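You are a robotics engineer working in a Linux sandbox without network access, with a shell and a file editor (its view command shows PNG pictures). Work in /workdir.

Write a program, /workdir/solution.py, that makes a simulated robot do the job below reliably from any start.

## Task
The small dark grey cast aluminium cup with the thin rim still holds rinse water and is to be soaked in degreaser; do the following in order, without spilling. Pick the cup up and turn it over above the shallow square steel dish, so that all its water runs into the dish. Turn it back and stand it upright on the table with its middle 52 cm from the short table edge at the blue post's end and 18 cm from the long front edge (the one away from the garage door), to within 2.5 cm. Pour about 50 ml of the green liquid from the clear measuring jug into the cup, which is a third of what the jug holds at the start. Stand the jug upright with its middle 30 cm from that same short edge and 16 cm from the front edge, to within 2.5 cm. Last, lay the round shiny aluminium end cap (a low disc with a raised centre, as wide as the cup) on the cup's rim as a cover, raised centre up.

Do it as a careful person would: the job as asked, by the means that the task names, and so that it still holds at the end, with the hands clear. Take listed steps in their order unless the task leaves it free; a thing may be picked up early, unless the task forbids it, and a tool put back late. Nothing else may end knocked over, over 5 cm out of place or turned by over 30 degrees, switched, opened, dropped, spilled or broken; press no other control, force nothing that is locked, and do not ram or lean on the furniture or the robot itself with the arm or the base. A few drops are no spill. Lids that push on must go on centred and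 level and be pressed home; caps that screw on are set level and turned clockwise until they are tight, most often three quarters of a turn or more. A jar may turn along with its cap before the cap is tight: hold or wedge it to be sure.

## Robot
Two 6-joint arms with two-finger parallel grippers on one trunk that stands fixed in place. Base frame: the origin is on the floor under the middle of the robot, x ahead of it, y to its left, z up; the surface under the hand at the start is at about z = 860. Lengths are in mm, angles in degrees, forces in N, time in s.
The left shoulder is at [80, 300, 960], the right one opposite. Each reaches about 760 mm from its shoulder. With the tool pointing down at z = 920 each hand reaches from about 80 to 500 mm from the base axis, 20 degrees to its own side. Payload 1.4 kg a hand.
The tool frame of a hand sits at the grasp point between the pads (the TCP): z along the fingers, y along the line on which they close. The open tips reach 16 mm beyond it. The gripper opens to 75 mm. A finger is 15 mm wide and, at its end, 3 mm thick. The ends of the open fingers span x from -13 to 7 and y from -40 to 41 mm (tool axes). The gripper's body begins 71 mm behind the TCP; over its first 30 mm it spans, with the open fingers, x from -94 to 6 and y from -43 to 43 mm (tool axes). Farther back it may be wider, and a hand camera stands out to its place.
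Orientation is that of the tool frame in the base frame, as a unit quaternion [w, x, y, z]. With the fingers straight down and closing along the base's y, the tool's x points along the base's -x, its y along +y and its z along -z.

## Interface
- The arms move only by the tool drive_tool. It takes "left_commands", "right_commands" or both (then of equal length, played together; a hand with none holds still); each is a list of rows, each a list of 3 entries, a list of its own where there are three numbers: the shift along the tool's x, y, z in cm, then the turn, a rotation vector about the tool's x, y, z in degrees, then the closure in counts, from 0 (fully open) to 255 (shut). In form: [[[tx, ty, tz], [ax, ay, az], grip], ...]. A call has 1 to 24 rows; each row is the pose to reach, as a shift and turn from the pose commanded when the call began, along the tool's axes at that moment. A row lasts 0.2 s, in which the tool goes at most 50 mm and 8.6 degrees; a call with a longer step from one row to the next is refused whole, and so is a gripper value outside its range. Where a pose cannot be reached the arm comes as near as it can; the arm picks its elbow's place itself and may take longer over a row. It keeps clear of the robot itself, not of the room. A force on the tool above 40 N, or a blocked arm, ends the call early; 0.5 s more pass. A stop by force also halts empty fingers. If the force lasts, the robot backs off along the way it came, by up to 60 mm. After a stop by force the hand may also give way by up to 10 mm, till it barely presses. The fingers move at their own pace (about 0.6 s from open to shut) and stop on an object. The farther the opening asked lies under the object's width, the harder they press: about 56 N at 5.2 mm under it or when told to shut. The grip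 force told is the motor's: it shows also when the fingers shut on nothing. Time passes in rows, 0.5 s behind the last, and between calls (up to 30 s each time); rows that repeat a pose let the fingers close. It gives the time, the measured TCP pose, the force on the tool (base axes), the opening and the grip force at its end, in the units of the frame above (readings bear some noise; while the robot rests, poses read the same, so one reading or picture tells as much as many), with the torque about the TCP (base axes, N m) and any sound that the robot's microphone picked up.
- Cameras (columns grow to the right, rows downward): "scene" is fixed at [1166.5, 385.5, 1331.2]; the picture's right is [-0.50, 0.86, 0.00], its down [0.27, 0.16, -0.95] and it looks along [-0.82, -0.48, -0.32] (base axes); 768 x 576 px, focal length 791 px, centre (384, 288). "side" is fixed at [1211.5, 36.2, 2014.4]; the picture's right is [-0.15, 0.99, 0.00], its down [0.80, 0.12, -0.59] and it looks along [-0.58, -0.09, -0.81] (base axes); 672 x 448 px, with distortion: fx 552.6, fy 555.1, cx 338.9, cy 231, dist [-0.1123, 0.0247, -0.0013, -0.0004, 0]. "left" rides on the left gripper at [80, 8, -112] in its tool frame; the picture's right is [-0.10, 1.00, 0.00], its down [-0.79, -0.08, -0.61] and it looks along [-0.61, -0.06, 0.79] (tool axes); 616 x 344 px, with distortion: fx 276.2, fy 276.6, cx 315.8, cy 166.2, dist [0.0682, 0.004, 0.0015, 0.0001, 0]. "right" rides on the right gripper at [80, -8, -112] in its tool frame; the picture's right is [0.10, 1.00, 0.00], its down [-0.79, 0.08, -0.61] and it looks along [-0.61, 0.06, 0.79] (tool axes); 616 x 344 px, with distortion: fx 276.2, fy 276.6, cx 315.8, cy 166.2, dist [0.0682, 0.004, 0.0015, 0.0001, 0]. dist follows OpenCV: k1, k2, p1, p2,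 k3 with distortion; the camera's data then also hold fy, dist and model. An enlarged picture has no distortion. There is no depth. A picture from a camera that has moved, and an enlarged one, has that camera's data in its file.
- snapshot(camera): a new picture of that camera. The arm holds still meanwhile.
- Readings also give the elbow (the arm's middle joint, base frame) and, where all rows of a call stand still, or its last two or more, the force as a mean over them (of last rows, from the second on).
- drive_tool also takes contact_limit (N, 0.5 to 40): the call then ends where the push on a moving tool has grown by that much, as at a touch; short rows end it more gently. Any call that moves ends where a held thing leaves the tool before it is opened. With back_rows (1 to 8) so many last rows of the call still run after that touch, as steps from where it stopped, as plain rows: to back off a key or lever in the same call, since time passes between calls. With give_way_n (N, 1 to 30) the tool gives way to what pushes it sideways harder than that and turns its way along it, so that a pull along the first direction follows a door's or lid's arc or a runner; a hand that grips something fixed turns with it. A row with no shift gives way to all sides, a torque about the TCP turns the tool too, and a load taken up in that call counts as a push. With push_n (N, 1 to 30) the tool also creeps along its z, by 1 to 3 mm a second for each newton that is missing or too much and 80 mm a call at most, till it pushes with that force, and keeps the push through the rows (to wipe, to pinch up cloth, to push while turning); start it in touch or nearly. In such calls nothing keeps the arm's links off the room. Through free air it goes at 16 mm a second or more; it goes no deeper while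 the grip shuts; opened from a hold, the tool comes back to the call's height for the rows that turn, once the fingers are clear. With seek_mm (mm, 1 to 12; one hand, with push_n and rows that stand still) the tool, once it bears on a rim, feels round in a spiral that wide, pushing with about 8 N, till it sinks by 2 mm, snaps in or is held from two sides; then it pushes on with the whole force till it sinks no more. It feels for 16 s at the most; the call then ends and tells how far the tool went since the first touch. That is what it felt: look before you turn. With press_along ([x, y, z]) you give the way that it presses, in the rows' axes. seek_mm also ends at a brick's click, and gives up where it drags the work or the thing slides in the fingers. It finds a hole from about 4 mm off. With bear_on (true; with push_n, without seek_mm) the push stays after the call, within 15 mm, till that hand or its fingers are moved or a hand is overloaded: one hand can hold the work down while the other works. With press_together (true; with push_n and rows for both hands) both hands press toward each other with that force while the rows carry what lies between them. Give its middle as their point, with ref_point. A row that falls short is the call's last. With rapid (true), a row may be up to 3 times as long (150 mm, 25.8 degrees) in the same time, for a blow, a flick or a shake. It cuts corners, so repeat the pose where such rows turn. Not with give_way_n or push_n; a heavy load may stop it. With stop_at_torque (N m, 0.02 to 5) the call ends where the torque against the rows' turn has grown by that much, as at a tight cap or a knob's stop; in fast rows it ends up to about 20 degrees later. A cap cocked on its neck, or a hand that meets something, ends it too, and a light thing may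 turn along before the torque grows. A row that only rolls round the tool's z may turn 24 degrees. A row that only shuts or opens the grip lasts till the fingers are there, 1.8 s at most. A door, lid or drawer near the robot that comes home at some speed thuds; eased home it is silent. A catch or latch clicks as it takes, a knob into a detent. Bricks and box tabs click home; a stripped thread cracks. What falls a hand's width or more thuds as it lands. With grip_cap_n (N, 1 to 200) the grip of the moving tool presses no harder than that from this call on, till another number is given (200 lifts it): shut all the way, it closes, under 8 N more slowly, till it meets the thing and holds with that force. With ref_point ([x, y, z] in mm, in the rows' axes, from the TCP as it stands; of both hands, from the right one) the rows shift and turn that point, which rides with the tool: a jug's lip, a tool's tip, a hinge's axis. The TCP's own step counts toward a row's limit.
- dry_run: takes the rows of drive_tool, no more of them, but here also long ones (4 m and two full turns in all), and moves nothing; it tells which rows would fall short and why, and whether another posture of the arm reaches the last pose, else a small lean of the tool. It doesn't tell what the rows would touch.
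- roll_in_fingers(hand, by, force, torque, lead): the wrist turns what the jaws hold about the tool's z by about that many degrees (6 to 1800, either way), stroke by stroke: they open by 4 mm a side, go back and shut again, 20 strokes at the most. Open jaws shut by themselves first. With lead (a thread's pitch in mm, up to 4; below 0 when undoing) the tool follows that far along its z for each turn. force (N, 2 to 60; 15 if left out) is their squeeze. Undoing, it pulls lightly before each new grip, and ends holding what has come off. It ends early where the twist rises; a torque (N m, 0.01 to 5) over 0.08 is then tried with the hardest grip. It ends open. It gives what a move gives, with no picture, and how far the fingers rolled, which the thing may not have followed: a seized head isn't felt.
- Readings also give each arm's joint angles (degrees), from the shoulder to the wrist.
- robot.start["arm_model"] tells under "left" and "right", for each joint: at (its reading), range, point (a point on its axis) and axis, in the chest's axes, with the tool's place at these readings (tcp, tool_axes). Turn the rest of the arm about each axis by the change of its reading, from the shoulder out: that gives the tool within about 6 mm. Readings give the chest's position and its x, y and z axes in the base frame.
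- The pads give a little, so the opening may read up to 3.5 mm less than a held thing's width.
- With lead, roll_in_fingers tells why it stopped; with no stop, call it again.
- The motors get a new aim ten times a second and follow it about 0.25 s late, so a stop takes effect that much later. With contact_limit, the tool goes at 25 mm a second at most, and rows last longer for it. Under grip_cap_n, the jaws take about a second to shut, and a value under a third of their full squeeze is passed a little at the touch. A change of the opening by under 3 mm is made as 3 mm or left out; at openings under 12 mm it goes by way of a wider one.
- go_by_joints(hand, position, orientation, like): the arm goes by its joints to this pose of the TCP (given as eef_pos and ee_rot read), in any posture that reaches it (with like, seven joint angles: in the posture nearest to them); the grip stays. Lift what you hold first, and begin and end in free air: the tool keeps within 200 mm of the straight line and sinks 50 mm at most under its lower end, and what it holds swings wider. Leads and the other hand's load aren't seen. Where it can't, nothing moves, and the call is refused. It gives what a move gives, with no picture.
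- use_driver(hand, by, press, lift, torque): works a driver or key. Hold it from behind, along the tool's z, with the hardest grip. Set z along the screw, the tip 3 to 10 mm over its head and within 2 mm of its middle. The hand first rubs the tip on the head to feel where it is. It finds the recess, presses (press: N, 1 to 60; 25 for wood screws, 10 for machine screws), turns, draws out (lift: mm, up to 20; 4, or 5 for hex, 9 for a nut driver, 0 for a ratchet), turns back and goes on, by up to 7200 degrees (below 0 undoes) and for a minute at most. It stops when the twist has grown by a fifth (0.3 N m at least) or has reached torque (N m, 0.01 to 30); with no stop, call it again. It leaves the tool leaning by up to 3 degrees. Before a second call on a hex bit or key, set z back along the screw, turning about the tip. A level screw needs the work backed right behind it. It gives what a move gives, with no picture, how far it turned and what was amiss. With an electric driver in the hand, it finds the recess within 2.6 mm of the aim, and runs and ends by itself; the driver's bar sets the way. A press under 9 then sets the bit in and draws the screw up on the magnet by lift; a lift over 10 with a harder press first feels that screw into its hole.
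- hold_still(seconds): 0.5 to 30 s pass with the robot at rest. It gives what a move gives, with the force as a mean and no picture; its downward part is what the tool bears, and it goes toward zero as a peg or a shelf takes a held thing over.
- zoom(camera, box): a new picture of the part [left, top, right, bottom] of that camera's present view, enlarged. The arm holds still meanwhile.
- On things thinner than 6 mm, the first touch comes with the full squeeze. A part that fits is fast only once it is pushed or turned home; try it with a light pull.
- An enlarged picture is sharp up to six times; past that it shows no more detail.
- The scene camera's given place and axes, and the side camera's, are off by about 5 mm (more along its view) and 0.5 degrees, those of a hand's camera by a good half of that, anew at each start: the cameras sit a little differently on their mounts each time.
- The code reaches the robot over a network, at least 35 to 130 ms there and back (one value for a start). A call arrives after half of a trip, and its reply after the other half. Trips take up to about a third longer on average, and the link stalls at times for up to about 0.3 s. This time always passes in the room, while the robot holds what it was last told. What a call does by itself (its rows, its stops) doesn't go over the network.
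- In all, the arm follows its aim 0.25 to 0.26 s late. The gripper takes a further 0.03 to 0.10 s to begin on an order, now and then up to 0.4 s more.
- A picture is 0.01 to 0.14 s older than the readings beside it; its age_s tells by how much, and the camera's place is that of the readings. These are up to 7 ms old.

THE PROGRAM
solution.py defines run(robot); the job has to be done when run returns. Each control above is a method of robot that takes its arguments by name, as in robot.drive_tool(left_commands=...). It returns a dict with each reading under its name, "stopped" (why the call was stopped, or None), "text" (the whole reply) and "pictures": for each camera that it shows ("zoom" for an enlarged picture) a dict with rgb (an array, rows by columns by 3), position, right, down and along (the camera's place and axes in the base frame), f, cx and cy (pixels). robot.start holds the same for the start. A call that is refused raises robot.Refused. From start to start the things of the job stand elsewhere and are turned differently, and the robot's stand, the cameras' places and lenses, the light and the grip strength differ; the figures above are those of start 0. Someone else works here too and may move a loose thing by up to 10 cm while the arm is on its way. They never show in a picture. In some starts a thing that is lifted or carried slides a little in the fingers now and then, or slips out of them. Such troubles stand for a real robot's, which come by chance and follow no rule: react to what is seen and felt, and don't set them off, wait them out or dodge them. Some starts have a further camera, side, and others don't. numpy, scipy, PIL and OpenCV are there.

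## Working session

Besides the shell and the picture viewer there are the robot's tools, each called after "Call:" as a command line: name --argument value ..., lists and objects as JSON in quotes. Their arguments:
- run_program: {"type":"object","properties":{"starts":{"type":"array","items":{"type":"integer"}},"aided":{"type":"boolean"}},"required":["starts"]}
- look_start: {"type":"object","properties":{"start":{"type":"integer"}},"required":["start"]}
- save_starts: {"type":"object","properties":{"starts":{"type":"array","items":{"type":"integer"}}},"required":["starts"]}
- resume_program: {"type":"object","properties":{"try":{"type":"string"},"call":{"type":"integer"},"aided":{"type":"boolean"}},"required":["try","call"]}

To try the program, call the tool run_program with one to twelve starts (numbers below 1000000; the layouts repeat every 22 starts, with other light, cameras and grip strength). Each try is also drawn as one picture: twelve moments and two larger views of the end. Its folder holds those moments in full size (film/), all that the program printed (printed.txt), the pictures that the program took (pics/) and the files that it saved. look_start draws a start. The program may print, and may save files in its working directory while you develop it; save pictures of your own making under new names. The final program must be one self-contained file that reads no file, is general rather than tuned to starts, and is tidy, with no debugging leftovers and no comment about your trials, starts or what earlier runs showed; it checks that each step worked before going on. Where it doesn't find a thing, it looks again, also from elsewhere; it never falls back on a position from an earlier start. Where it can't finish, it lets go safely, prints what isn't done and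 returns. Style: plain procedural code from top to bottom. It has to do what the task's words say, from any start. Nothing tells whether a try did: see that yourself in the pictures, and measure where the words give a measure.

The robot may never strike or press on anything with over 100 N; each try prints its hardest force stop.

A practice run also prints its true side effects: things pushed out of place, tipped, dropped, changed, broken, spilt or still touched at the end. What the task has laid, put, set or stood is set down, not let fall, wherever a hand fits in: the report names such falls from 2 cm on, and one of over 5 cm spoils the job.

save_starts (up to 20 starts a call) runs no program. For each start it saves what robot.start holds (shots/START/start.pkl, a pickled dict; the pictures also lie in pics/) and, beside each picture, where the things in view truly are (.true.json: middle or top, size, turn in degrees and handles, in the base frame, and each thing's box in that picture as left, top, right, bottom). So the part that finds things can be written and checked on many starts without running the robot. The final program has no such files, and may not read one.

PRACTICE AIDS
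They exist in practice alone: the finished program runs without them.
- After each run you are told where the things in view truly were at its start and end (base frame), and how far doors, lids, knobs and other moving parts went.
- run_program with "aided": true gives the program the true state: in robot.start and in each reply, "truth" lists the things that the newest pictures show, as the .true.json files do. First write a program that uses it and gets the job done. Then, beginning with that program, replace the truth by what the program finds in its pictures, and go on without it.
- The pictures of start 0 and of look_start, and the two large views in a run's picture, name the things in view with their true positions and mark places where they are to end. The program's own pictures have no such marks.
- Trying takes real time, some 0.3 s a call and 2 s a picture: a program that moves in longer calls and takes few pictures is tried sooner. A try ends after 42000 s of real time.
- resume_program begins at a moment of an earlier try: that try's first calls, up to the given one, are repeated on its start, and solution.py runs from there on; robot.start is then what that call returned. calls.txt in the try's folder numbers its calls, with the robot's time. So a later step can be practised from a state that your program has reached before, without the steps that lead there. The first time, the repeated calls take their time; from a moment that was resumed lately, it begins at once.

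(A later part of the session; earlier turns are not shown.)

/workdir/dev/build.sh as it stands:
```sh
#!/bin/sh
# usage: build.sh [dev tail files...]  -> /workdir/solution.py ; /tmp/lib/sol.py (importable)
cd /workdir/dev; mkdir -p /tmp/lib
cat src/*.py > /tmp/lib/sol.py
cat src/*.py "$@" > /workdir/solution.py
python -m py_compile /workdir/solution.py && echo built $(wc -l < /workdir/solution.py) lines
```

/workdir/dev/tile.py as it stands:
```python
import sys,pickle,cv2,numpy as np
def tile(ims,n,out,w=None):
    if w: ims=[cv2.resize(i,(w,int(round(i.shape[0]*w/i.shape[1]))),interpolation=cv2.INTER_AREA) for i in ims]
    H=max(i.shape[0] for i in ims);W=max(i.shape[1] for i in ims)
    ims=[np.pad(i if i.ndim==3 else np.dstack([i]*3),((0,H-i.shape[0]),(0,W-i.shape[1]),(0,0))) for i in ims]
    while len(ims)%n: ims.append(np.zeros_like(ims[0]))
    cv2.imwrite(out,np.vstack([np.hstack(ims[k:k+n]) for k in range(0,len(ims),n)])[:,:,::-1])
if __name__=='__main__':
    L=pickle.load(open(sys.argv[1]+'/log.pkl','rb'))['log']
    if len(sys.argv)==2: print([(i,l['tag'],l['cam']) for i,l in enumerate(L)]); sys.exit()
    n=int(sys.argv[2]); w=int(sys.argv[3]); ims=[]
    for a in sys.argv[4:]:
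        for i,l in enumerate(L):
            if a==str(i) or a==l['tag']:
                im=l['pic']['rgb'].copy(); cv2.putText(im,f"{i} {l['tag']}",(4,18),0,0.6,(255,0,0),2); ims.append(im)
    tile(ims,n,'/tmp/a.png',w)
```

Call:
run_program --starts '[100,101,102,103,104,105,106,107,108,109,110,111]'

```text
start 100: the program ran to its end; ended at 502 s after 283 calls; force stops 0; side effects: none; picture: runs/033_start100/film.png
truly, at the start (base frame, mm): cast filter bowl middle [580.0, -12.0, 888.0], turned 36.0 degrees; square weighing dish middle [630.0, -197.0, 866.0], turned 0.0 degrees; table front strip top [575.0, -220.0, 860.0], turned -90.0 degrees; measuring jug middle [683.0, 256.0, 932.0], turned -90.0 degrees; round bearing end cap middle [690.0, -50.0, 868.0], turned -90.0 degrees; set-screw shaft collar middle [750.0, -430.0, 867.0], turned -90.0 degrees; steel spur gear middle [775.0, -355.0, 874.0], turned -90.0 degrees; tin with rust-guard oil middle [765.0, -545.0, 882.0], turned -90.0 degrees
truly, at the end (base frame, mm): cast filter bowl middle [622.0, 54.0, 888.0], turned 39.0 degrees; square weighing dish middle [630.0, -197.0, 866.0], turned 0.0 degrees; table front strip top [575.0, -220.0, 860.0], turned -90.0 degrees; measuring jug middle [606.0, 265.0, 932.0], turned -90.0 degrees; round bearing end cap middle [621.0, 53.0, 923.0], turned -81.0 degrees
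truly, parts that move: bearing inner ring turns from 0 (shut) to 360 (open) degrees: 0 at the start, 0 to 0 on the way, 0 at the end; grease gun nozzle slides from 0 (shut) to 14 (open) mm: -0 at the start, -0 to -0 on the way, -0 at the end; long puller jaw turns from -4 (shut) to 45 (open) degrees: -0 at the start, -0 to -0 on the way, -0 at the end; short puller jaw turns from -4 (shut) to 45 (open) degrees: -0 at the start, -0 to -0 on the way, -0 at the end
Done. The cup holds about 58 ml.

start 101: the program ran to its end; ended at 415 s after 248 calls; force stops 0; side effects: none; picture: runs/033_start101/film.png
truly, at the start (base frame, mm): cast filter bowl middle [498.0, 72.0, 888.0], turned -5.0 degrees; square weighing dish middle [463.0, -155.0, 866.0], turned 43.0 degrees; table front strip top [525.0, -220.0, 860.0], turned -90.0 degrees; measuring jug middle [595.0, 372.0, 932.0], turned -90.0 degrees; round bearing end cap middle [640.0, -50.0, 868.0], turned -90.0 degrees; set-screw shaft collar middle [700.0, -430.0, 867.0], turned -90.0 degrees; steel spur gear middle [725.0, -355.0, 874.0], turned -90.0 degrees; tin with rust-guard oil middle [715.0, -545.0, 882.0], turned -90.0 degrees; dark v-belt sheave middle [804.0, 352.0, 872.0], turned -90.0 degrees; bearing inner ring middle [821.0, 213.0, 892.0], turned to 0.0 degrees (shut 0.0, open 360.0); black pillow block bearing middle [823.0, 213.0, 893.0], turned -90.0 degrees; split coupling cover middle [810.0, 476.0, 892.0], turned -90.0 degrees
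truly, at the end (base frame, mm): cast filter bowl middle [569.0, 50.0, 888.0], turned -15.0 degrees; square weighing dish middle [463.0, -155.0, 866.0], turned 43.0 degrees; table front strip top [525.0, -220.0, 860.0], turned -90.0 degrees; measuring jug middle [596.0, 373.0, 932.0], turned -90.0 degrees; round bearing end cap middle [640.0, -50.0, 868.0], turned -90.0 degrees
truly, parts that move: bearing inner ring turns from 0 (shut) to 360 (open) degrees: 0 at the start, 0 to 0 on the way, 0 at the end; long puller jaw turns from -4 (shut) to 45 (open) degrees: -0 at the start, -0 to -0 on the way, -0 at the end; short puller jaw turns from -4 (shut) to 45 (open) degrees: -0 at the start, -0 to -0 on the way, -0 at the end
Trouble: the jug is not where it was.
Trouble: the jug is not where it was.
Trouble: the fingers have missed the jug.
Trouble: the jug is not where it was.
Not done: pouring the degreaser, standing the jug at its place, covering the cup, bringing the hands clear.

start 102: the program ran to its end; ended at 461 s after 270 calls; force stops 0; side effects: none; picture: runs/033_start102/film.png
truly, at the start (base frame, mm): cast filter bowl middle [527.0, 61.0, 888.0], turned 14.0 degrees; square weighing dish middle [505.0, -149.0, 866.0], turned -121.0 degrees; table front strip top [575.0, -220.0, 860.0], turned -90.0 degrees; measuring jug middle [561.0, 255.0, 932.0], turned -90.0 degrees; round bearing end cap middle [690.0, -50.0, 868.0], turned -90.0 degrees; set-screw shaft collar middle [750.0, -430.0, 867.0], turned -90.0 degrees; steel spur gear middle [775.0, -355.0, 874.0], turned -90.0 degrees; tin with rust-guard oil middle [765.0, -545.0, 882.0], turned -90.0 degrees
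truly, at the end (base frame, mm): cast filter bowl middle [619.0, 53.0, 888.0], turned 7.0 degrees; square weighing dish middle [505.0, -149.0, 866.0], turned -121.0 degrees; table front strip top [575.0, -220.0, 860.0], turned -90.0 degrees; measuring jug middle [603.0, 274.0, 932.0], turned -90.0 degrees; round bearing end cap middle [620.0, 53.0, 923.0], turned -70.0 degrees
truly, parts that move: bearing inner ring turns from 0 (shut) to 360 (open) degrees: 0 at the start, 0 to 0 on the way, 0 at the end; long puller jaw turns from -4 (shut) to 45 (open) degrees: -0 at the start, -0 to -0 on the way, -0 at the end; short puller jaw turns from -4 (shut) to 45 (open) degrees: -0 at the start, -0 to -0 on the way, -0 at the end
Done. The cup holds about 48 ml.

start 103: the program ran to its end; ended at 465 s after 272 calls; force stops 0; side effects: none; picture: runs/033_start103/film.png
truly, at the start (base frame, mm): cast filter bowl middle [508.0, -45.0, 888.0], turned 52.0 degrees; square weighing dish middle [467.0, -282.0, 866.0], turned -40.0 degrees; table front strip top [525.0, -320.0, 860.0], turned -90.0 degrees; measuring jug middle [641.0, 194.0, 932.0], turned -90.0 degrees; round bearing end cap middle [640.0, -150.0, 868.0], turned -90.0 degrees; dark v-belt sheave middle [804.0, 252.0, 872.0], turned -90.0 degrees
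truly, at the end (base frame, mm): cast filter bowl middle [572.0, -55.0, 888.0], turned 48.0 degrees; square weighing dish middle [467.0, -282.0, 866.0], turned -40.0 degrees; table front strip top [525.0, -320.0, 860.0], turned -90.0 degrees; measuring jug middle [553.0, 167.0, 932.0], turned -91.0 degrees; round bearing end cap middle [571.0, -55.0, 923.0], turned -80.0 degrees
truly, parts that move: bearing inner ring turns from 0 (shut) to 360 (open) degrees: 0 at the start, 0 to 0 on the way, 0 at the end; long puller jaw turns from -4 (shut) to 45 (open) degrees: -0 at the start, -0 to -0 on the way, -0 at the end; short puller jaw turns from -4 (shut) to 45 (open) degrees: -0 at the start, -0 to -0 on the way, -0 at the end; puller forcing screw turns from 0 (shut) to 6912 (open) degrees: 1440 at the start, 1440 to 1440 on the way, 1440 at the end
Done. The cup holds about 49 ml.

start 104: the program ran to its end; ended at 496 s after 288 calls; force stops 0; side effects: none; picture: runs/033_start104/film.png
truly, at the start (base frame, mm): cast filter bowl middle [580.0, -137.0, 888.0], turned -56.0 degrees; square weighing dish middle [561.0, -284.0, 866.0], turned -143.0 degrees; table front strip top [625.0, -270.0, 860.0], turned -90.0 degrees; measuring jug middle [647.0, 309.0, 932.0], turned -90.0 degrees; round bearing end cap middle [703.0, -187.0, 868.0], turned 160.0 degrees; steel spur gear middle [825.0, -405.0, 874.0], turned -90.0 degrees; set-screw shaft collar middle [800.0, -480.0, 867.0], turned -90.0 degrees
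truly, at the end (base frame, mm): cast filter bowl middle [675.0, 4.0, 888.0], turned -47.0 degrees; square weighing dish middle [561.0, -284.0, 866.0], turned -143.0 degrees; table front strip top [625.0, -270.0, 860.0], turned -90.0 degrees; measuring jug middle [659.0, 221.0, 932.0], turned -91.0 degrees; round bearing end cap middle [674.0, 5.0, 923.0], turned -173.0 degrees
truly, parts that move: bearing inner ring turns from 0 (shut) to 360 (open) degrees: 0 at the start, 0 to 0 on the way, 0 at the end; short puller jaw turns from -4 (shut) to 45 (open) degrees: -0 at the start, -0 to -0 on the way, -0 at the end; long puller jaw turns from -4 (shut) to 45 (open) degrees: -0 at the start, -0 to -0 on the way, -0 at the end
Done. The cup holds about 44 ml.

start 105: the program ran to its end; ended at 481 s after 262 calls; force stops 0; side effects: none; picture: runs/033_start105/film.png
truly, at the start (base frame, mm): cast filter bowl middle [563.0, -43.0, 888.0], turned 137.0 degrees; square weighing dish middle [500.0, -335.0, 866.0], turned -44.0 degrees; table front strip top [575.0, -320.0, 860.0], turned -90.0 degrees; measuring jug middle [565.0, 120.0, 932.0], turned -90.0 degrees; round bearing end cap middle [623.0, -165.0, 868.0], turned -129.0 degrees; steel spur gear middle [775.0, -455.0, 874.0], turned -90.0 degrees; set-screw shaft collar middle [750.0, -530.0, 867.0], turned -90.0 degrees
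truly, at the end (base frame, mm): cast filter bowl middle [626.0, -48.0, 888.0], turned 133.0 degrees; square weighing dish middle [500.0, -335.0, 866.0], turned -44.0 degrees; table front strip top [575.0, -320.0, 860.0], turned -90.0 degrees; measuring jug middle [603.0, 166.0, 932.0], turned -91.0 degrees; round bearing end cap middle [623.0, -49.0, 923.0], turned -118.0 degrees
truly, parts that move: bearing inner ring turns from 0 (shut) to 360 (open) degrees: 0 at the start, 0 to 0 on the way, 0 at the end; long puller jaw turns from -4 (shut) to 45 (open) degrees: -0 at the start, -0 to -0 on the way, -0 at the end; short puller jaw turns from -4 (shut) to 45 (open) degrees: -0 at the start, -0 to -0 on the way, -0 at the end
Done. The cup holds about 47 ml.

start 106: the program ran to its end; ended at 452 s after 260 calls; force stops 0; side effects: none; picture: runs/033_start106/film.png
truly, at the start (base frame, mm): cast filter bowl middle [454.0, 32.0, 888.0], turned 93.0 degrees; square weighing dish middle [443.0, -198.0, 866.0], turned 92.0 degrees; table front strip top [475.0, -220.0, 860.0], turned -90.0 degrees; measuring jug middle [584.0, 296.0, 932.0], turned -90.0 degrees; round bearing end cap middle [492.0, -52.0, 868.0], turned -165.0 degrees; dark v-belt sheave middle [754.0, 352.0, 872.0], turned -90.0 degrees; set-screw shaft collar middle [650.0, -430.0, 867.0], turned -90.0 degrees; steel spur gear middle [675.0, -355.0, 874.0], turned -90.0 degrees; bearing inner ring middle [771.0, 213.0, 892.0], turned to 0.0 degrees (shut 0.0, open 360.0); black pillow block bearing middle [773.0, 213.0, 893.0], turned -90.0 degrees; polished stepped shaft middle [822.0, 327.0, 873.0], turned -90.0 degrees; tin with rust-guard oil middle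 [665.0, -545.0, 882.0], turned -90.0 degrees
truly, at the end (base frame, mm): cast filter bowl middle [520.0, 50.0, 888.0], turned 89.0 degrees; square weighing dish middle [443.0, -198.0, 866.0], turned 92.0 degrees; table front strip top [475.0, -220.0, 860.0], turned -90.0 degrees; measuring jug middle [507.0, 261.0, 932.0], turned -89.0 degrees; round bearing end cap middle [520.0, 50.0, 923.0], turned -157.0 degrees; set-screw shaft collar middle [650.0, -430.0, 867.0], turned -90.0 degrees; steel spur gear middle [675.0, -355.0, 874.0], turned -90.0 degrees
truly, parts that move: bearing inner ring turns from 0 (shut) to 360 (open) degrees: 0 at the start, 0 to 0 on the way, 0 at the end; long puller jaw turns from -4 (shut) to 45 (open) degrees: -0 at the start, -0 to -0 on the way, -0 at the end; short puller jaw turns from -4 (shut) to 45 (open) degrees: -0 at the start, -0 to -0 on the way, -0 at the end; puller forcing screw turns from 0 (shut) to 6912 (open) degrees: 1440 at the start, 1440 to 1440 on the way, 1440 at the end
Done. The cup holds about 47 ml.

start 107: the program ran to its end; ended at 472 s after 270 calls; force stops 0; side effects: none; picture: runs/033_start107/film.png
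truly, at the start (base frame, mm): cast filter bowl middle [555.0, 41.0, 888.0], turned 117.0 degrees; square weighing dish middle [498.0, -251.0, 866.0], turned -81.0 degrees; table front strip top [575.0, -270.0, 860.0], turned -90.0 degrees; measuring jug middle [665.0, 257.0, 932.0], turned -90.0 degrees; round bearing end cap middle [690.0, -100.0, 868.0], turned -90.0 degrees; steel spur gear middle [775.0, -405.0, 874.0], turned -90.0 degrees; set-screw shaft collar middle [750.0, -480.0, 867.0], turned -90.0 degrees
truly, at the end (base frame, mm): cast filter bowl middle [623.0, 1.0, 888.0], turned 110.0 degrees; square weighing dish middle [498.0, -251.0, 866.0], turned -81.0 degrees; table front strip top [575.0, -270.0, 860.0], turned -90.0 degrees; measuring jug middle [604.0, 214.0, 932.0], turned -92.0 degrees; round bearing end cap middle [622.0, 1.0, 923.0], turned -80.0 degrees
truly, parts that move: bearing inner ring turns from 0 (shut) to 360 (open) degrees: 0 at the start, 0 to 0 on the way, 0 at the end; grease gun nozzle slides from 0 (shut) to 14 (open) mm: -0 at the start, -0 to -0 on the way, -0 at the end; long puller jaw turns from -4 (shut) to 45 (open) degrees: -0 at the start, -0 to -0 on the way, -0 at the end; short puller jaw turns from -4 (shut) to 45 (open) degrees: -0 at the start, -0 to -0 on the way, -0 at the end
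Done. The cup holds about 52 ml.

start 108: the program ran to its end; ended at 447 s after 265 calls; force stops 0; side effects: none; picture: runs/033_start108/film.png
truly, at the start (base frame, mm): cast filter bowl middle [428.0, -127.0, 888.0], turned -75.0 degrees; square weighing dish middle [509.0, -300.0, 866.0], turned -5.0 degrees; table front strip top [525.0, -320.0, 860.0], turned -90.0 degrees; measuring jug middle [512.0, 88.0, 932.0], turned -90.0 degrees; round bearing end cap middle [640.0, -150.0, 868.0], turned -90.0 degrees; steel spur gear middle [725.0, -455.0, 874.0], turned -90.0 degrees; set-screw shaft collar middle [700.0, -530.0, 867.0], turned -90.0 degrees; scrubbing brush middle [815.0, -465.0, 877.0], turned -8.0 degrees
truly, at the end (base frame, mm): cast filter bowl middle [573.0, -49.0, 888.0], turned -29.0 degrees; square weighing dish middle [509.0, -300.0, 866.0], turned -5.0 degrees; table front strip top [525.0, -320.0, 860.0], turned -90.0 degrees; measuring jug middle [554.0, 164.0, 932.0], turned -90.0 degrees; round bearing end cap middle [572.0, -49.0, 923.0], turned -78.0 degrees
truly, parts that move: bearing inner ring turns from 0 (shut) to 360 (open) degrees: 0 at the start, 0 to 0 on the way, 0 at the end; long puller jaw turns from -4 (shut) to 45 (open) degrees: -0 at the start, -0 to -0 on the way, -0 at the end; short puller jaw turns from -4 (shut) to 45 (open) degrees: -0 at the start, -0 to -0 on the way, -0 at the end
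Done. The cup holds about 54 ml.

start 109: the program ran to its end; ended at 463 s after 267 calls; force stops 0; side effects: none; picture: runs/033_start109/film.png
truly, at the start (base frame, mm): cast filter bowl middle [426.0, -23.0, 888.0], turned 103.0 degrees; square weighing dish middle [523.0, -321.0, 866.0], turned 49.0 degrees; table front strip top [525.0, -270.0, 860.0], turned -90.0 degrees; measuring jug middle [556.0, 311.0, 932.0], turned -90.0 degrees; round bearing end cap middle [578.0, -88.0, 868.0], turned -5.0 degrees; steel spur gear middle [725.0, -405.0, 874.0], turned -90.0 degrees; set-screw shaft collar middle [700.0, -480.0, 867.0], turned -90.0 degrees; dark v-belt sheave middle [804.0, 302.0, 872.0], turned -90.0 degrees; split coupling cover middle [810.0, 426.0, 892.0], turned -90.0 degrees; tin with rust-guard oil middle [715.0, -595.0, 882.0], turned -90.0 degrees; scrubbing brush middle [815.0, -415.0, 877.0], turned -8.0 degrees; bearing inner ring middle [821.0, 163.0, 892.0], turned to 0.0 degrees (shut 0.0, open 360.0); black pillow block bearing middle [823.0, 163.0, 893.0], turned -90.0 degrees
truly, at the end (base frame, mm): cast filter bowl middle [570.0, -7.0, 888.0], turned 95.0 degrees; square weighing dish middle [523.0, -321.0, 866.0], turned 49.0 degrees; table front strip top [525.0, -270.0, 860.0], turned -90.0 degrees; measuring jug middle [555.0, 212.0, 932.0], turned -87.0 degrees; round bearing end cap middle [570.0, -6.0, 923.0], turned -13.0 degrees
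truly, parts that move: bearing inner ring turns from 0 (shut) to 360 (open) degrees: 0 at the start, 0 to 0 on the way, 0 at the end; grease gun nozzle slides from 0 (shut) to 14 (open) mm: -0 at the start, -0 to -0 on the way, -0 at the end; long puller jaw turns from -4 (shut) to 45 (open) degrees: -0 at the start, -0 to -0 on the way, -0 at the end; short puller jaw turns from -4 (shut) to 45 (open) degrees: -0 at the start, -0 to -0 on the way, -0 at the end
Done. The cup holds about 55 ml.

start 110: the program ran to its end; ended at 464 s after 275 calls; force stops 0; side effects: none; picture: runs/033_start110/film.png
truly, at the start (base frame, mm): cast filter bowl middle [614.0, -58.0, 888.0], turned 128.0 degrees; square weighing dish middle [522.0, -298.0, 866.0], turned -68.0 degrees; table front strip top [525.0, -320.0, 860.0], turned -90.0 degrees; measuring jug middle [578.0, 94.0, 932.0], turned -90.0 degrees; round bearing end cap middle [640.0, -150.0, 868.0], turned -90.0 degrees; steel spur gear middle [725.0, -455.0, 874.0], turned -90.0 degrees; set-screw shaft collar middle [700.0, -530.0, 867.0], turned -90.0 degrees; dark v-belt sheave middle [804.0, 252.0, 872.0], turned -90.0 degrees; split coupling cover middle [810.0, 376.0, 892.0], turned -90.0 degrees; scrubbing brush middle [815.0, -465.0, 877.0], turned -8.0 degrees
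truly, at the end (base frame, mm): cast filter bowl middle [573.0, -48.0, 888.0], turned 116.0 degrees; square weighing dish middle [522.0, -298.0, 866.0], turned -68.0 degrees; table front strip top [525.0, -320.0, 860.0], turned -90.0 degrees; measuring jug middle [556.0, 168.0, 932.0], turned -90.0 degrees; round bearing end cap middle [574.0, -48.0, 923.0], turned -78.0 degrees
truly, parts that move: bearing inner ring turns from 0 (shut) to 360 (open) degrees: 0 at the start, 0 to 0 on the way, 0 at the end; short puller jaw turns from -4 (shut) to 45 (open) degrees: -0 at the start, -0 to -0 on the way, -0 at the end; long puller jaw turns from -4 (shut) to 45 (open) degrees: -0 at the start, -0 to -0 on the way, -0 at the end
Done. The cup holds about 50 ml.

start 111: the program ran to its end; ended at 479 s after 274 calls; force stops 0; side effects: none; picture: runs/033_start111/film.png
truly, at the start (base frame, mm): cast filter bowl middle [587.0, 103.0, 888.0], turned -75.0 degrees; square weighing dish middle [452.0, -132.0, 866.0], turned 89.0 degrees; table front strip top [525.0, -220.0, 860.0], turned -90.0 degrees; measuring jug middle [575.0, 340.0, 932.0], turned -90.0 degrees; round bearing end cap middle [595.0, -173.0, 868.0], turned 159.0 degrees; set-screw shaft collar middle [700.0, -430.0, 867.0], turned -90.0 degrees; steel spur gear middle [725.0, -355.0, 874.0], turned -90.0 degrees; tin with rust-guard oil middle [715.0, -545.0, 882.0], turned -90.0 degrees; dark v-belt sheave middle [804.0, 352.0, 872.0], turned -90.0 degrees; bearing inner ring middle [821.0, 213.0, 892.0], turned to 0.0 degrees (shut 0.0, open 360.0); black pillow block bearing middle [823.0, 213.0, 893.0], turned -90.0 degrees
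truly, at the end (base frame, mm): cast filter bowl middle [569.0, 50.0, 888.0], turned -71.0 degrees; square weighing dish middle [452.0, -132.0, 866.0], turned 89.0 degrees; table front strip top [525.0, -220.0, 860.0], turned -90.0 degrees; measuring jug middle [557.0, 273.0, 932.0], turned -88.0 degrees; round bearing end cap middle [570.0, 51.0, 923.0], turned -179.0 degrees
truly, parts that move: bearing inner ring turns from 0 (shut) to 360 (open) degrees: 0 at the start, 0 to 0 on the way, 0 at the end; long puller jaw turns from -4 (shut) to 45 (open) degrees: -0 at the start, -0 to -0 on the way, -0 at the end; short puller jaw turns from -4 (shut) to 45 (open) degrees: -0 at the start, -0 to -0 on the way, -0 at the end; puller forcing screw turns from 0 (shut) to 6912 (open) degrees: 1440 at the start, 1440 to 1440 on the way, 1440 at the end; grease gun nozzle slides from 0 (shut) to 14 (open) mm: -0 at the start, -0 to -0 on the way, -0 at the end
Done. The cup holds about 43 ml.
```

```bash
cd /workdir; ls runs/033_start101 runs/033_start101/pics | head -150 | tr '\n' ' '; cmp solution.py runs/033_start101/solution.py && echo same; cat dev/show.py dev/raw.py
```

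```text
runs/033_start101: calls.txt film film.png pics printed.txt solution.py  runs/033_start101/pics: 000_left.json 000_left.png 000_right.json 000_right.png 000_scene.json 000_scene.png 000_side.json 000_side.png 005_left.json 005_left.png 007_left.json 007_left.png 010_left.json 010_left.png 012_left.json 012_left.png 015_right.json 015_right.png 017_right.json 017_right.png 019_right.json 019_right.png 022_right.json 022_right.png 025_left.json 025_left.png 026_zoom.json 026_zoom.png 030_right.json 030_right.png 031_zoom.json 031_zoom.png 034_right.json 034_right.png 035_zoom.json 035_zoom.png 038_right.json 038_right.png 039_zoom.json 039_zoom.png 044_right.json 044_right.png 045_zoom.json 045_zoom.png 049_right.json 049_right.png 050_zoom.json 050_zoom.png 057_right.json 057_right.png 058_zoom.json 058_zoom.png 061_right.json 061_right.png 062_zoom.json 062_zoom.png 069_right.json 069_right.png 070_zoom.json 070_zoom.png 076_left.json 076_left.png 077_zoom.json 077_zoom.png 078_right.json 078_right.png 079_zoom.json 079_zoom.png 088_right.json 088_right.png 089_zoom.json 089_zoom.png 101_right.json 101_right.png 102_zoom.json 102_zoom.png 107_right.json 107_right.png 108_zoom.json 108_zoom.png 117_right.json 117_right.png 118_zoom.json 118_zoom.png 122_right.json 122_right.png 123_zoom.json 123_zoom.png 126_right.json 126_right.png 127_zoom.json 127_zoom.png 129_right.json 129_right.png 130_zoom.json 130_zoom.png 132_left.json 132_left.png 133_zoom.json 133_zoom.png 141_left.json 141_left.png 142_zoom.json 142_zoom.png 145_left.json 145_left.png 146_zoom.json 146_zoom.png 153_left.json 153_left.png 154_zoom.json 154_zoom.png 158_right.json 158_right.png 159_zoom.json 159_zoom.png 161_right.json 161_right.png 162_zoom.json 162_zoom.png 164_right.json 164_right.png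 165_zoom.json 165_zoom.png 168_right.json 168_right.png 169_zoom.json 169_zoom.png 171_right.json 171_right.png 172_zoom.json 172_zoom.png 174_right.json 174_right.png 175_zoom.json 175_zoom.png 178_left.json 178_left.png 179_zoom.json 179_zoom.png 187_left.json same
"""show.py RUN [ncols width sel...] : list or tile logged pictures with their fits"""
from off import *
def restore(e):
    st=e['state']; arms.clear(); arms.update(st['arms']); belief.update(st['belief']); headings.clear(); headings.update(st['headings']); link['readings']=st['readings']; progress.clear(); progress.update(st.get('progress',{}))
    return {'other arm':(np.zeros((0,3)),np.zeros(0)),**e['shot'],'fields':{}}
def loadlog(run):
    D=pickle.load(open(f'/workdir/runs/{run}/log.pkl','rb'))
    for e in D['log']:
        if isinstance(e['shot']['rgb'],bytes): e['shot']['rgb']=cv2.imdecode(np.frombuffer(e['shot']['rgb'],np.uint8),1)[...,::-1].copy()
    return D
if __name__=='__main__':
    L=loadlog(sys.argv[1])['log']
    if len(sys.argv)==2: print(' '.join(f"{i}:{e['tag']}" for i,e in enumerate(L))); sys.exit()
    ims=[]
    for a in sys.argv[4:]:
        run,_,a=a.rpartition(':'); LL=loadlog(run)['log'] if run else L
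        for i,e in enumerate(LL):
            if a==str(i) or (not a[0].isdigit() and a in e['tag']) or ('-' in a and a[0].isdigit() and int(a.split('-')[0])<=i<=int(a.split('-')[1])):
                k=restore(e); im=k['rgb'].copy()
                if 'hand' in k:
                    im=drawn(k,[(getattr(sol,f[0]),compose(eye_pose(k),f[1])) for f in e.get('fits',[]) if hasattr(sol,f[0])])[::-1,::-1].copy()
                cv2.putText(im,f"{i} {e['tag'][-28:]}",(4,18),0,0.6,(255,0,0),2); ims.append(im)
    tile(ims,int(sys.argv[2]),'/tmp/a.png',int(sys.argv[3]))
import sys; sys.path.insert(0,'/workdir/dev')
from show import *
ims=[]
for a in sys.argv[3:]:
    run,i=a.split(':'); L=loadlog(run)['log']
    for j,e in enumerate(L):
        if str(j)==i or (not i[0].isdigit() and i in e['tag']):
            im=e['shot']['rgb']; im=(im[::-1,::-1] if 'hand' in e['shot'] else im).copy(); cv2.putText(im,f'{run}:{j}',(4,18),0,0.6,(255,0,0),2); ims.append(im)
tile(ims,int(sys.argv[1]),'/tmp/a.png',int(sys.argv[2]))
```

View /workdir/runs/033_start101/film.png

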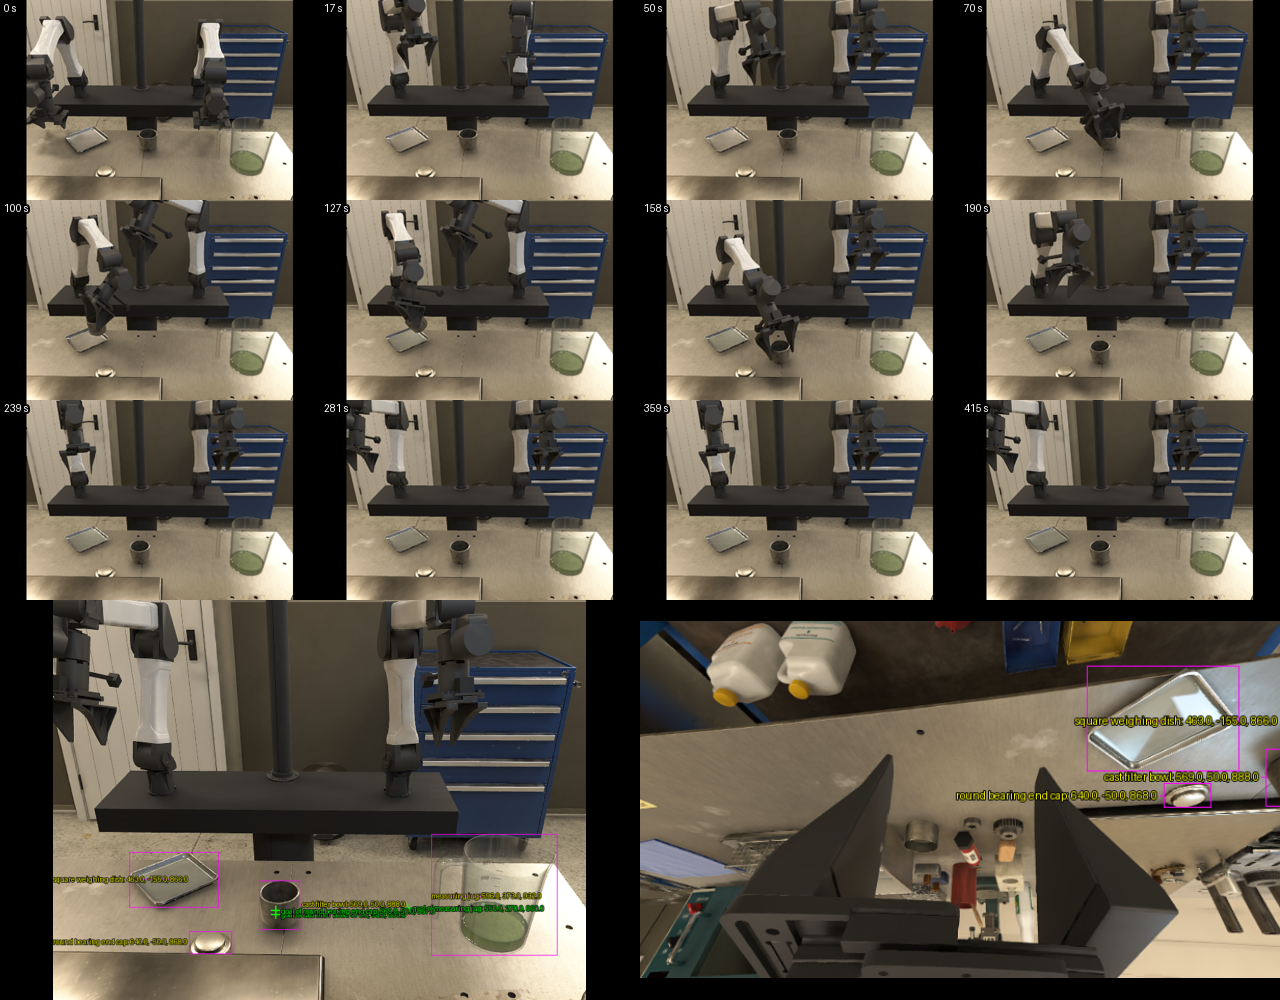

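```bash
cd /workdir && cat > dev/pics.py <<'E'
"""pics.py RUN ncols width n... : tile a run's own pictures"""
import sys,glob; sys.path.insert(0,'/workdir/dev')
from off import *
ims=[]
for a in sys.argv[4:]:
    run,_,a=a.rpartition(':')
    for f in sorted(glob.glob(f'/workdir/runs/{run or sys.argv[1]}/pics/{int(a):03d}_*.png')):
        im=cv2.imread(f)[::-1,::-1,::-1].copy(); cv2.putText(im,f'{run} {a}',(4,18),0,0.6,(255,0,0),2); ims.append(im)
tile(ims,int(sys.argv[2]),'/tmp/a.png',int(sys.argv[3]))
E
ls runs/033_start101/pics | grep left.png | tr '\n' ' '; python dev/pics.py 033_start101 4 420 26 133 141 142 145 146 154 179 187 188
```

```text
000_left.png 005_left.png 007_left.png 010_left.png 012_left.png 025_left.png 076_left.png 132_left.png 141_left.png 145_left.png 153_left.png 178_left.png 187_left.png 193_left.png 217_left.png 225_left.png 229_left.png 242_left.png 266_left.png 276_left.png 280_left.png 
```

View /tmp/a.png

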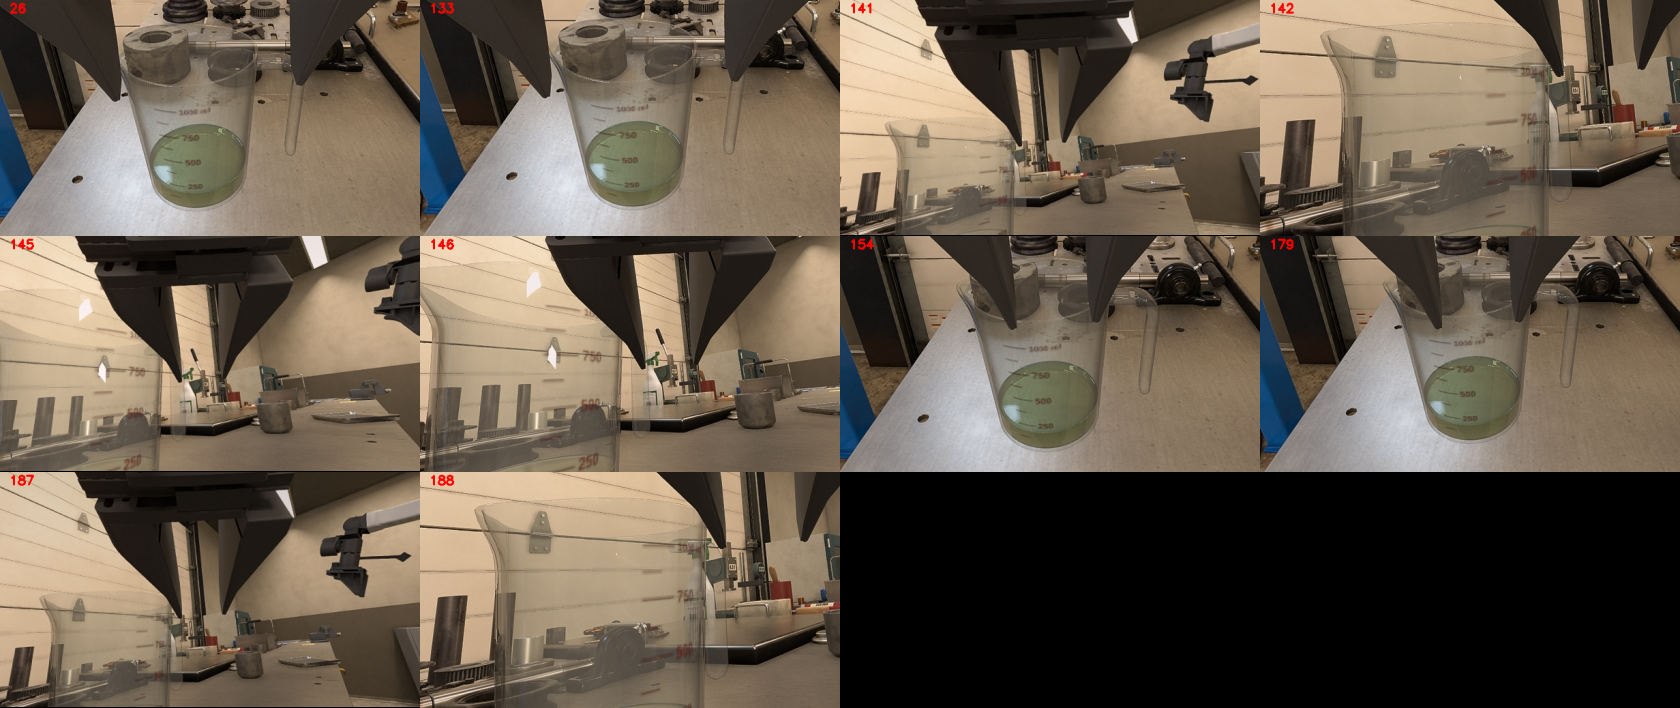

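```bash
cd /workdir/dev && cp ../solution.py keep/solution_033.py && ./build.sh hooks.py x7.py
```

```text
built 1787 lines
```

Call:
run_program --starts '[101]' --aided true

```text
start 101: the program ran to its end; ended at 478 s after 290 calls; force stops 0; side effects: none; picture: runs/034_start101/film.png
truly, at the start (base frame, mm): cast filter bowl middle [498.0, 72.0, 888.0], turned -5.0 degrees; square weighing dish middle [463.0, -155.0, 866.0], turned 43.0 degrees; table front strip top [525.0, -220.0, 860.0], turned -90.0 degrees; measuring jug middle [595.0, 372.0, 932.0], turned -90.0 degrees; round bearing end cap middle [640.0, -50.0, 868.0], turned -90.0 degrees; set-screw shaft collar middle [700.0, -430.0, 867.0], turned -90.0 degrees; steel spur gear middle [725.0, -355.0, 874.0], turned -90.0 degrees; tin with rust-guard oil middle [715.0, -545.0, 882.0], turned -90.0 degrees; dark v-belt sheave middle [804.0, 352.0, 872.0], turned -90.0 degrees; bearing inner ring middle [821.0, 213.0, 892.0], turned to 0.0 degrees (shut 0.0, open 360.0); black pillow block bearing middle [823.0, 213.0, 893.0], turned -90.0 degrees; split coupling cover middle [810.0, 476.0, 892.0], turned -90.0 degrees
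truly, at the end (base frame, mm): cast filter bowl middle [569.0, 50.0, 888.0], turned -14.0 degrees; square weighing dish middle [463.0, -155.0, 866.0], turned 43.0 degrees; table front strip top [525.0, -220.0, 860.0], turned -90.0 degrees; measuring jug middle [550.0, 261.0, 932.0], turned -90.0 degrees; round bearing end cap middle [570.0, 50.0, 923.0], turned -79.0 degrees
truly, parts that move: bearing inner ring turns from 0 (shut) to 360 (open) degrees: 0 at the start, 0 to 0 on the way, 0 at the end; long puller jaw turns from -4 (shut) to 45 (open) degrees: -0 at the start, -0 to -0 on the way, -0 at the end; short puller jaw turns from -4 (shut) to 45 (open) degrees: -0 at the start, -0 to -0 on the way, -0 at the end; puller forcing screw turns from 0 (shut) to 6912 (open) degrees: 1440 at the start, 1440 to 1440 on the way, 1440 at the end
Done. The cup holds about 59 ml.
```

```bash
cd /workdir/dev && grep -n "jug" ../runs/034_start101/dev.txt | cut -c1-200 | head -24; echo; for r in ../runs/030* ../runs/032* ../runs/029* ../runs/034*; do echo $r $(grep -A2 "PICK jug" $r/dev.txt | grep fit | sed -e 's/.*moved//' -e 's/seen.*//' -e 's/-*0.0, -*0.0,//' | tr '\n' ' '); done; cd ..; python dev/pics.py 033_start101 3 560 193 194 226 229 230 277 280 281; cat dev/off.py
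```

```text
3:[18 22.4] SEARCH jug
4:[21 29.2]  fit 9 jug at [598.5, 388.8, 863.9] moved [-5.8, -1.4, 3.9] [0.0, 0.0, 0.0] q 0.59 seen 0.91
5:[21 29.2]  fit 9 jug at [598.4, 388.8, 864.0] moved [-0.1, -0.0, 0.1] [0.0, 0.0, 0.0] q 0.59 seen 0.91
13:[31 59.2] corner [3.0, -7.3] jug [4.2 1.8] dish [-1.3  0.4] cup [ 2.3 -0.4] cap [ 0.4 -3.9]
40:[88 145.6] corner [3.6, -7.1] jug [2.1 1.7] dish [1.8 0.5] cup [ 48.6 195.5] cap [ 1.4 -3.5]
51:[108 179.4] corner [3.6, -7.1] jug [2.2 1.7] dish [1.8 0.6] cup [ 2.7 -0.7] cap [ 1.4 -3.6]
55:[120 196.9]  fit 47 jug at [596.4, 385.3, 861.6] moved [-0.7, -3.1, 1.6] [0.0, -0.0, 0.1] q 0.57 seen 0.92
57:[121 199.6] corner [3.5, -7.9] jug [2.3 0. ] dish [ 0.9 -0.2] cup [ 3.6 -0. ] cap [ 1.9 -3.3]
58:[122 203.6] PICK jug
59:[130 212.2]  fit 49 jug at [595.8, 386.4, 861.8] moved [-1.6, -0.6, 1.8] [-0.0, 0.0, 0.4] q 0.48 seen 0.67
60:[134 215.6]  fit 51 jug at [596.6, 385.6, 860.4] moved [-0.1, -0.7, 0.4] [-0.0, 0.0, -0.8] q 0.43 seen 0.64
61:[148 240.1]  fit 52 jug at [608.7, 389.3, 889.7] moved [12.5, 3.2, 10.6] [-1.8, 2.1, -12.0] q 0.48 seen 0.47
62:[149 240.1]  fit 53 jug at [609.7, 387.9, 889.2] moved [13.5, 1.8, 2.1] [0.0, 0.1, -6.7] q 0.46 seen 0.50
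63:[149 240.1]  fit 53 jug at [609.0, 386.1, 889.6] moved [0.3, -3.2, -0.1] [-0.2, -1.4, 1.0] q 0.53 seen 0.48
64:[149 240.1] picked left err [0.1, 0.5, 1.8] F [4.7, -0.1, -3.4] open 9.60 jug at [609.7, 387.9, 889.2] tilt 0.32 true 2 cerr [-0.9, 1.4, 2.8]
65:[153 262.2] carried left err [-0.3, 1.8, 6.6] F [-4.0, 4.8, -4.3] open 9.60 jug at [479.4, -11.0, 888.6] tilt 0.81 true 2 cerr [0.4, 0.4, 6.1]
67:[159 275.1] tip 0 left err [-0.8, -0.3, -0.7] F [-2.3, 3.6, -3.1] open 9.60 jug at [478.7, -12.7, 881.4] tilt 0.06 true 2 cerr [-0.8, -0.1, 5.9]
68:[160 275.1]  fit 56 jug at [480.4, -7.8, 870.8] moved [1.8, 4.9, -2.6] [0.4, 2.2, 6.6] q 0.39 seen 0.82
69:[161 275.1]  fit 57 jug at [481.3, -10.7, 874.3] moved [12.8, -7.1, -4.9] [-1.4, 0.1, -5.9] q 0.37 seen 0.77
70:[161 275.1]  fit 57 jug at [480.1, -8.8, 871.6] moved [-0.3, -1.0, 0.8] [-0.2, 0.2, 0.7] q 0.45 seen 0.82
71:[164 285.1] tip 35 left err [1.2, -0.2, 3.7] F [-4.3, 1.8, -4.1] open 9.60 jug at [444.2, -38.3, 916.5] tilt 34.13 true 34 cerr [5.3, 2.0, -6.0]
72:[169 288.9]  fit 58 jug at [442.8, -37.4, 912.3] moved [2.7, 1.3, 11.5] [1.2, -0.2, 2.2] q 0.31 seen 0.83
73:[170 288.9]  fit 59 jug at [443.9, -37.1, 913.1] moved [3.8, 1.5, 4.4] [1.2, -1.5, 0.1] q 0.38 seen 0.83
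74:[170 288.9]  fit 59 jug at [443.4, -37.7, 913.9] moved [0.6, -0.3, 1.6] [0.0, -0.2, -1.0] q 0.38 seen 0.84

../runs/030_start24 [-4.3, -0.8, 3.0] [ -0.4] q 0.53 [-1.6, -0.6, 2.0] [ -0.3] q 0.51
../runs/030_start26 [-3.5, -3.6, 3.5] [ -0.3] q 0.55 [-2.3, -1.6, 0.9] [ -0.6] q 0.45
../runs/030_start27 [-2.3, -0.6, 3.3] [ -0.1] q 0.53 [-0.0, 1.5, 1.5] [ -0.2] q 0.42
../runs/030_start30 [-0.8, 1.6, 3.1] [ -0.1] q 0.55 [0.9, 0.4, 2.0] [ 0.2] q 0.45
../runs/030_start33 [-6.0, 2.3, 4.4] [ -0.3] q 0.54 [-1.3, 1.1, 1.6] [ -0.1] q 0.46
../runs/030_start35 [0.8, -3.0, 2.8] [ -0.3] q 0.49 [-0.4, -0.7, 0.1] [ -1.1] q 0.46
../runs/030_start38 [-5.7, -1.6, 1.8] [ -0.6] q 0.57 [-1.1, 2.2, 1.3] [ -0.9] q 0.41
../runs/030_start39 [-2.4, 1.6, 2.9] [ -1.3] q 0.57 [-0.3, 0.8, 0.8] [ 0.5] q 0.50 [-0.4, 0.2, 1.0] [ -1.7] q 0.53 [-0.9, -0.7, 0.0] [ 0.3] q 0.45 [-2.8, -1.0, 0.7] [ -0.6] q 0.54 [-0.6, 0.7, 0.2] [ 0.1] q 0.44
../runs/030_start40 [-2.1, -0.9, 2.1] [ 0.0] q 0.48 [-0.4, 1.1, 1.3] [ 0.4] q 0.47
../runs/030_start41 [-4.5, 0.7, 3.9] [ -0.4] q 0.49 [-1.5, 1.3, 1.9] [ -0.4] q 0.46
../runs/030_start42 [-1.6, 1.2, 4.9] [ -0.5] q 0.61 [0.1, 1.1, 1.9] [ 0.2] q 0.46
../runs/030_start9 [-4.7, 1.4, 4.1] [ -0.7] q 0.57 [-1.0, 2.5, 1.6] [ 0.7] q 0.52
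../runs/032_start28 [-2.1, -5.5, 1.6] [ -0.7] q 0.52 [-1.6, -0.9, 1.2] [ -0.4] q 0.47
../runs/032_start31 [-3.4, 0.4, 4.2] [ -0.7] q 0.59 [-0.8, 1.3, 2.0] [ 0.4] q 0.47
../runs/032_start53 [-5.1, 2.3, 4.0] [ -0.1] q 0.56 [-0.5, 1.3, 1.1] [ 0.2] q 0.47
../runs/032_start9 [-6.2, 2.1, 4.8] [ -0.1] q 0.54 [-1.9, 1.9, 1.3] [ 1.1] q 0.49
../runs/029_start10 [-1.1, -1.6, 3.0] [ -1.3] q 0.53 [-0.3, 0.2, 0.9] [ 2.3] q 0.43
../runs/029_start12 [-3.0, -1.9, 2.8] [ -0.7] q 0.48 [-1.5, 1.2, 1.0] [ 3.6] q 0.44
../runs/029_start15 [-7.6, 0.3, 4.3] [ 0.4] q 0.48 [-2.4, 1.0, 1.8] [ -0.2] q 0.45 [1.0, 0.2, 0.9] [ -0.1] q 0.53 [1.6, 0.8, -0.5] [ -0.8] q 0.44
../runs/029_start16 [-2.3, -2.4, 2.6] [ -0.1] q 0.48 [-0.8, 2.4, 1.5] [ 0.2] q 0.42
../runs/029_start3 [1.4, -1.5, 2.8] [ -1.7] q 0.50 [-0.1, 1.1, 1.9] [ 0.8] q 0.50
../runs/029_start9 [-1.3, 0.1, 1.9] [ -1.6] q 0.48 [0.1, 1.3, 0.7] [ 0.7] q 0.47 [0.1, -0.3, 1.1] [ -0.3] q 0.51 [0.3, 1.0, 0.3] [ 1.0] q 0.46
../runs/034_start101 [-1.6, -0.6, 1.8] [ 0.4] q 0.48 [-0.1, -0.7, 0.4] [ -0.8] q 0.43
"""offline helpers: replay logged pictures through the solution's perception"""
import sys,pickle,time; sys.path[:0]=['/tmp/lib','/workdir/dev']
import sol; from sol import *
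from tile import tile
np.set_printoptions(suppress=True,linewidth=200,precision=2)
NAMES=dict(cup='cast filter bowl',dish='square weighing dish',jug='measuring jug',cap='round bearing end cap',tab='table front strip')
class Fake:
    def __init__(s,start): s.start=start
def tpose(T,n):
    t=T[NAMES[n]]; p=np.array(t['centre'],float); p[2]=860; yaw=t['yaw']+(180 if n=='jug' else 0)
    if n=='jug': p+=15*level(float(yaw))
    return p,about(Z,yaw)
def tcorner(T): t=T[NAMES['tab']]['top']; return np.array([t[0]-135,t[1]+790])
def old(run,s):
    D=pickle.load(open(f'/workdir/runs/{run}_start{s}/log.pkl','rb')); set_up(Fake(D['start'])); out=[]
    for l in D['log']:
        if l['cam'] in HANDS:
            h=l['cam']; out.append(dict(l['pic'],hand=h,tool=compose(camera_pose(l['pic']),inverse(arms[h]['mount'])),opening=l['read'][h+'_opening'],fields={},**{'other arm':(np.zeros((0,3)),np.zeros(0))},tag=l['tag'],box=l['box']))
    return D,out
def drawn(shot,items,scale=1,mask=False):
    im=shot['rgb'].copy()
    if mask: im[open_view(shot)<0.5,2]=160
    im=cv2.resize(im,None,fx=scale,fy=scale,interpolation=cv2.INTER_CUBIC)
    for shape,pose in items:
        L=shape(compose(inverse(pose),eye_pose(shot))[0])
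        for u,v in project(shot,pose[0]+L[:,:3]@pose[1].T)*scale:
            if abs(u)<1e4 and abs(v)<1e4: cv2.circle(im,(int(u),int(v)),1,(255,0,0),-1)
    return im
```

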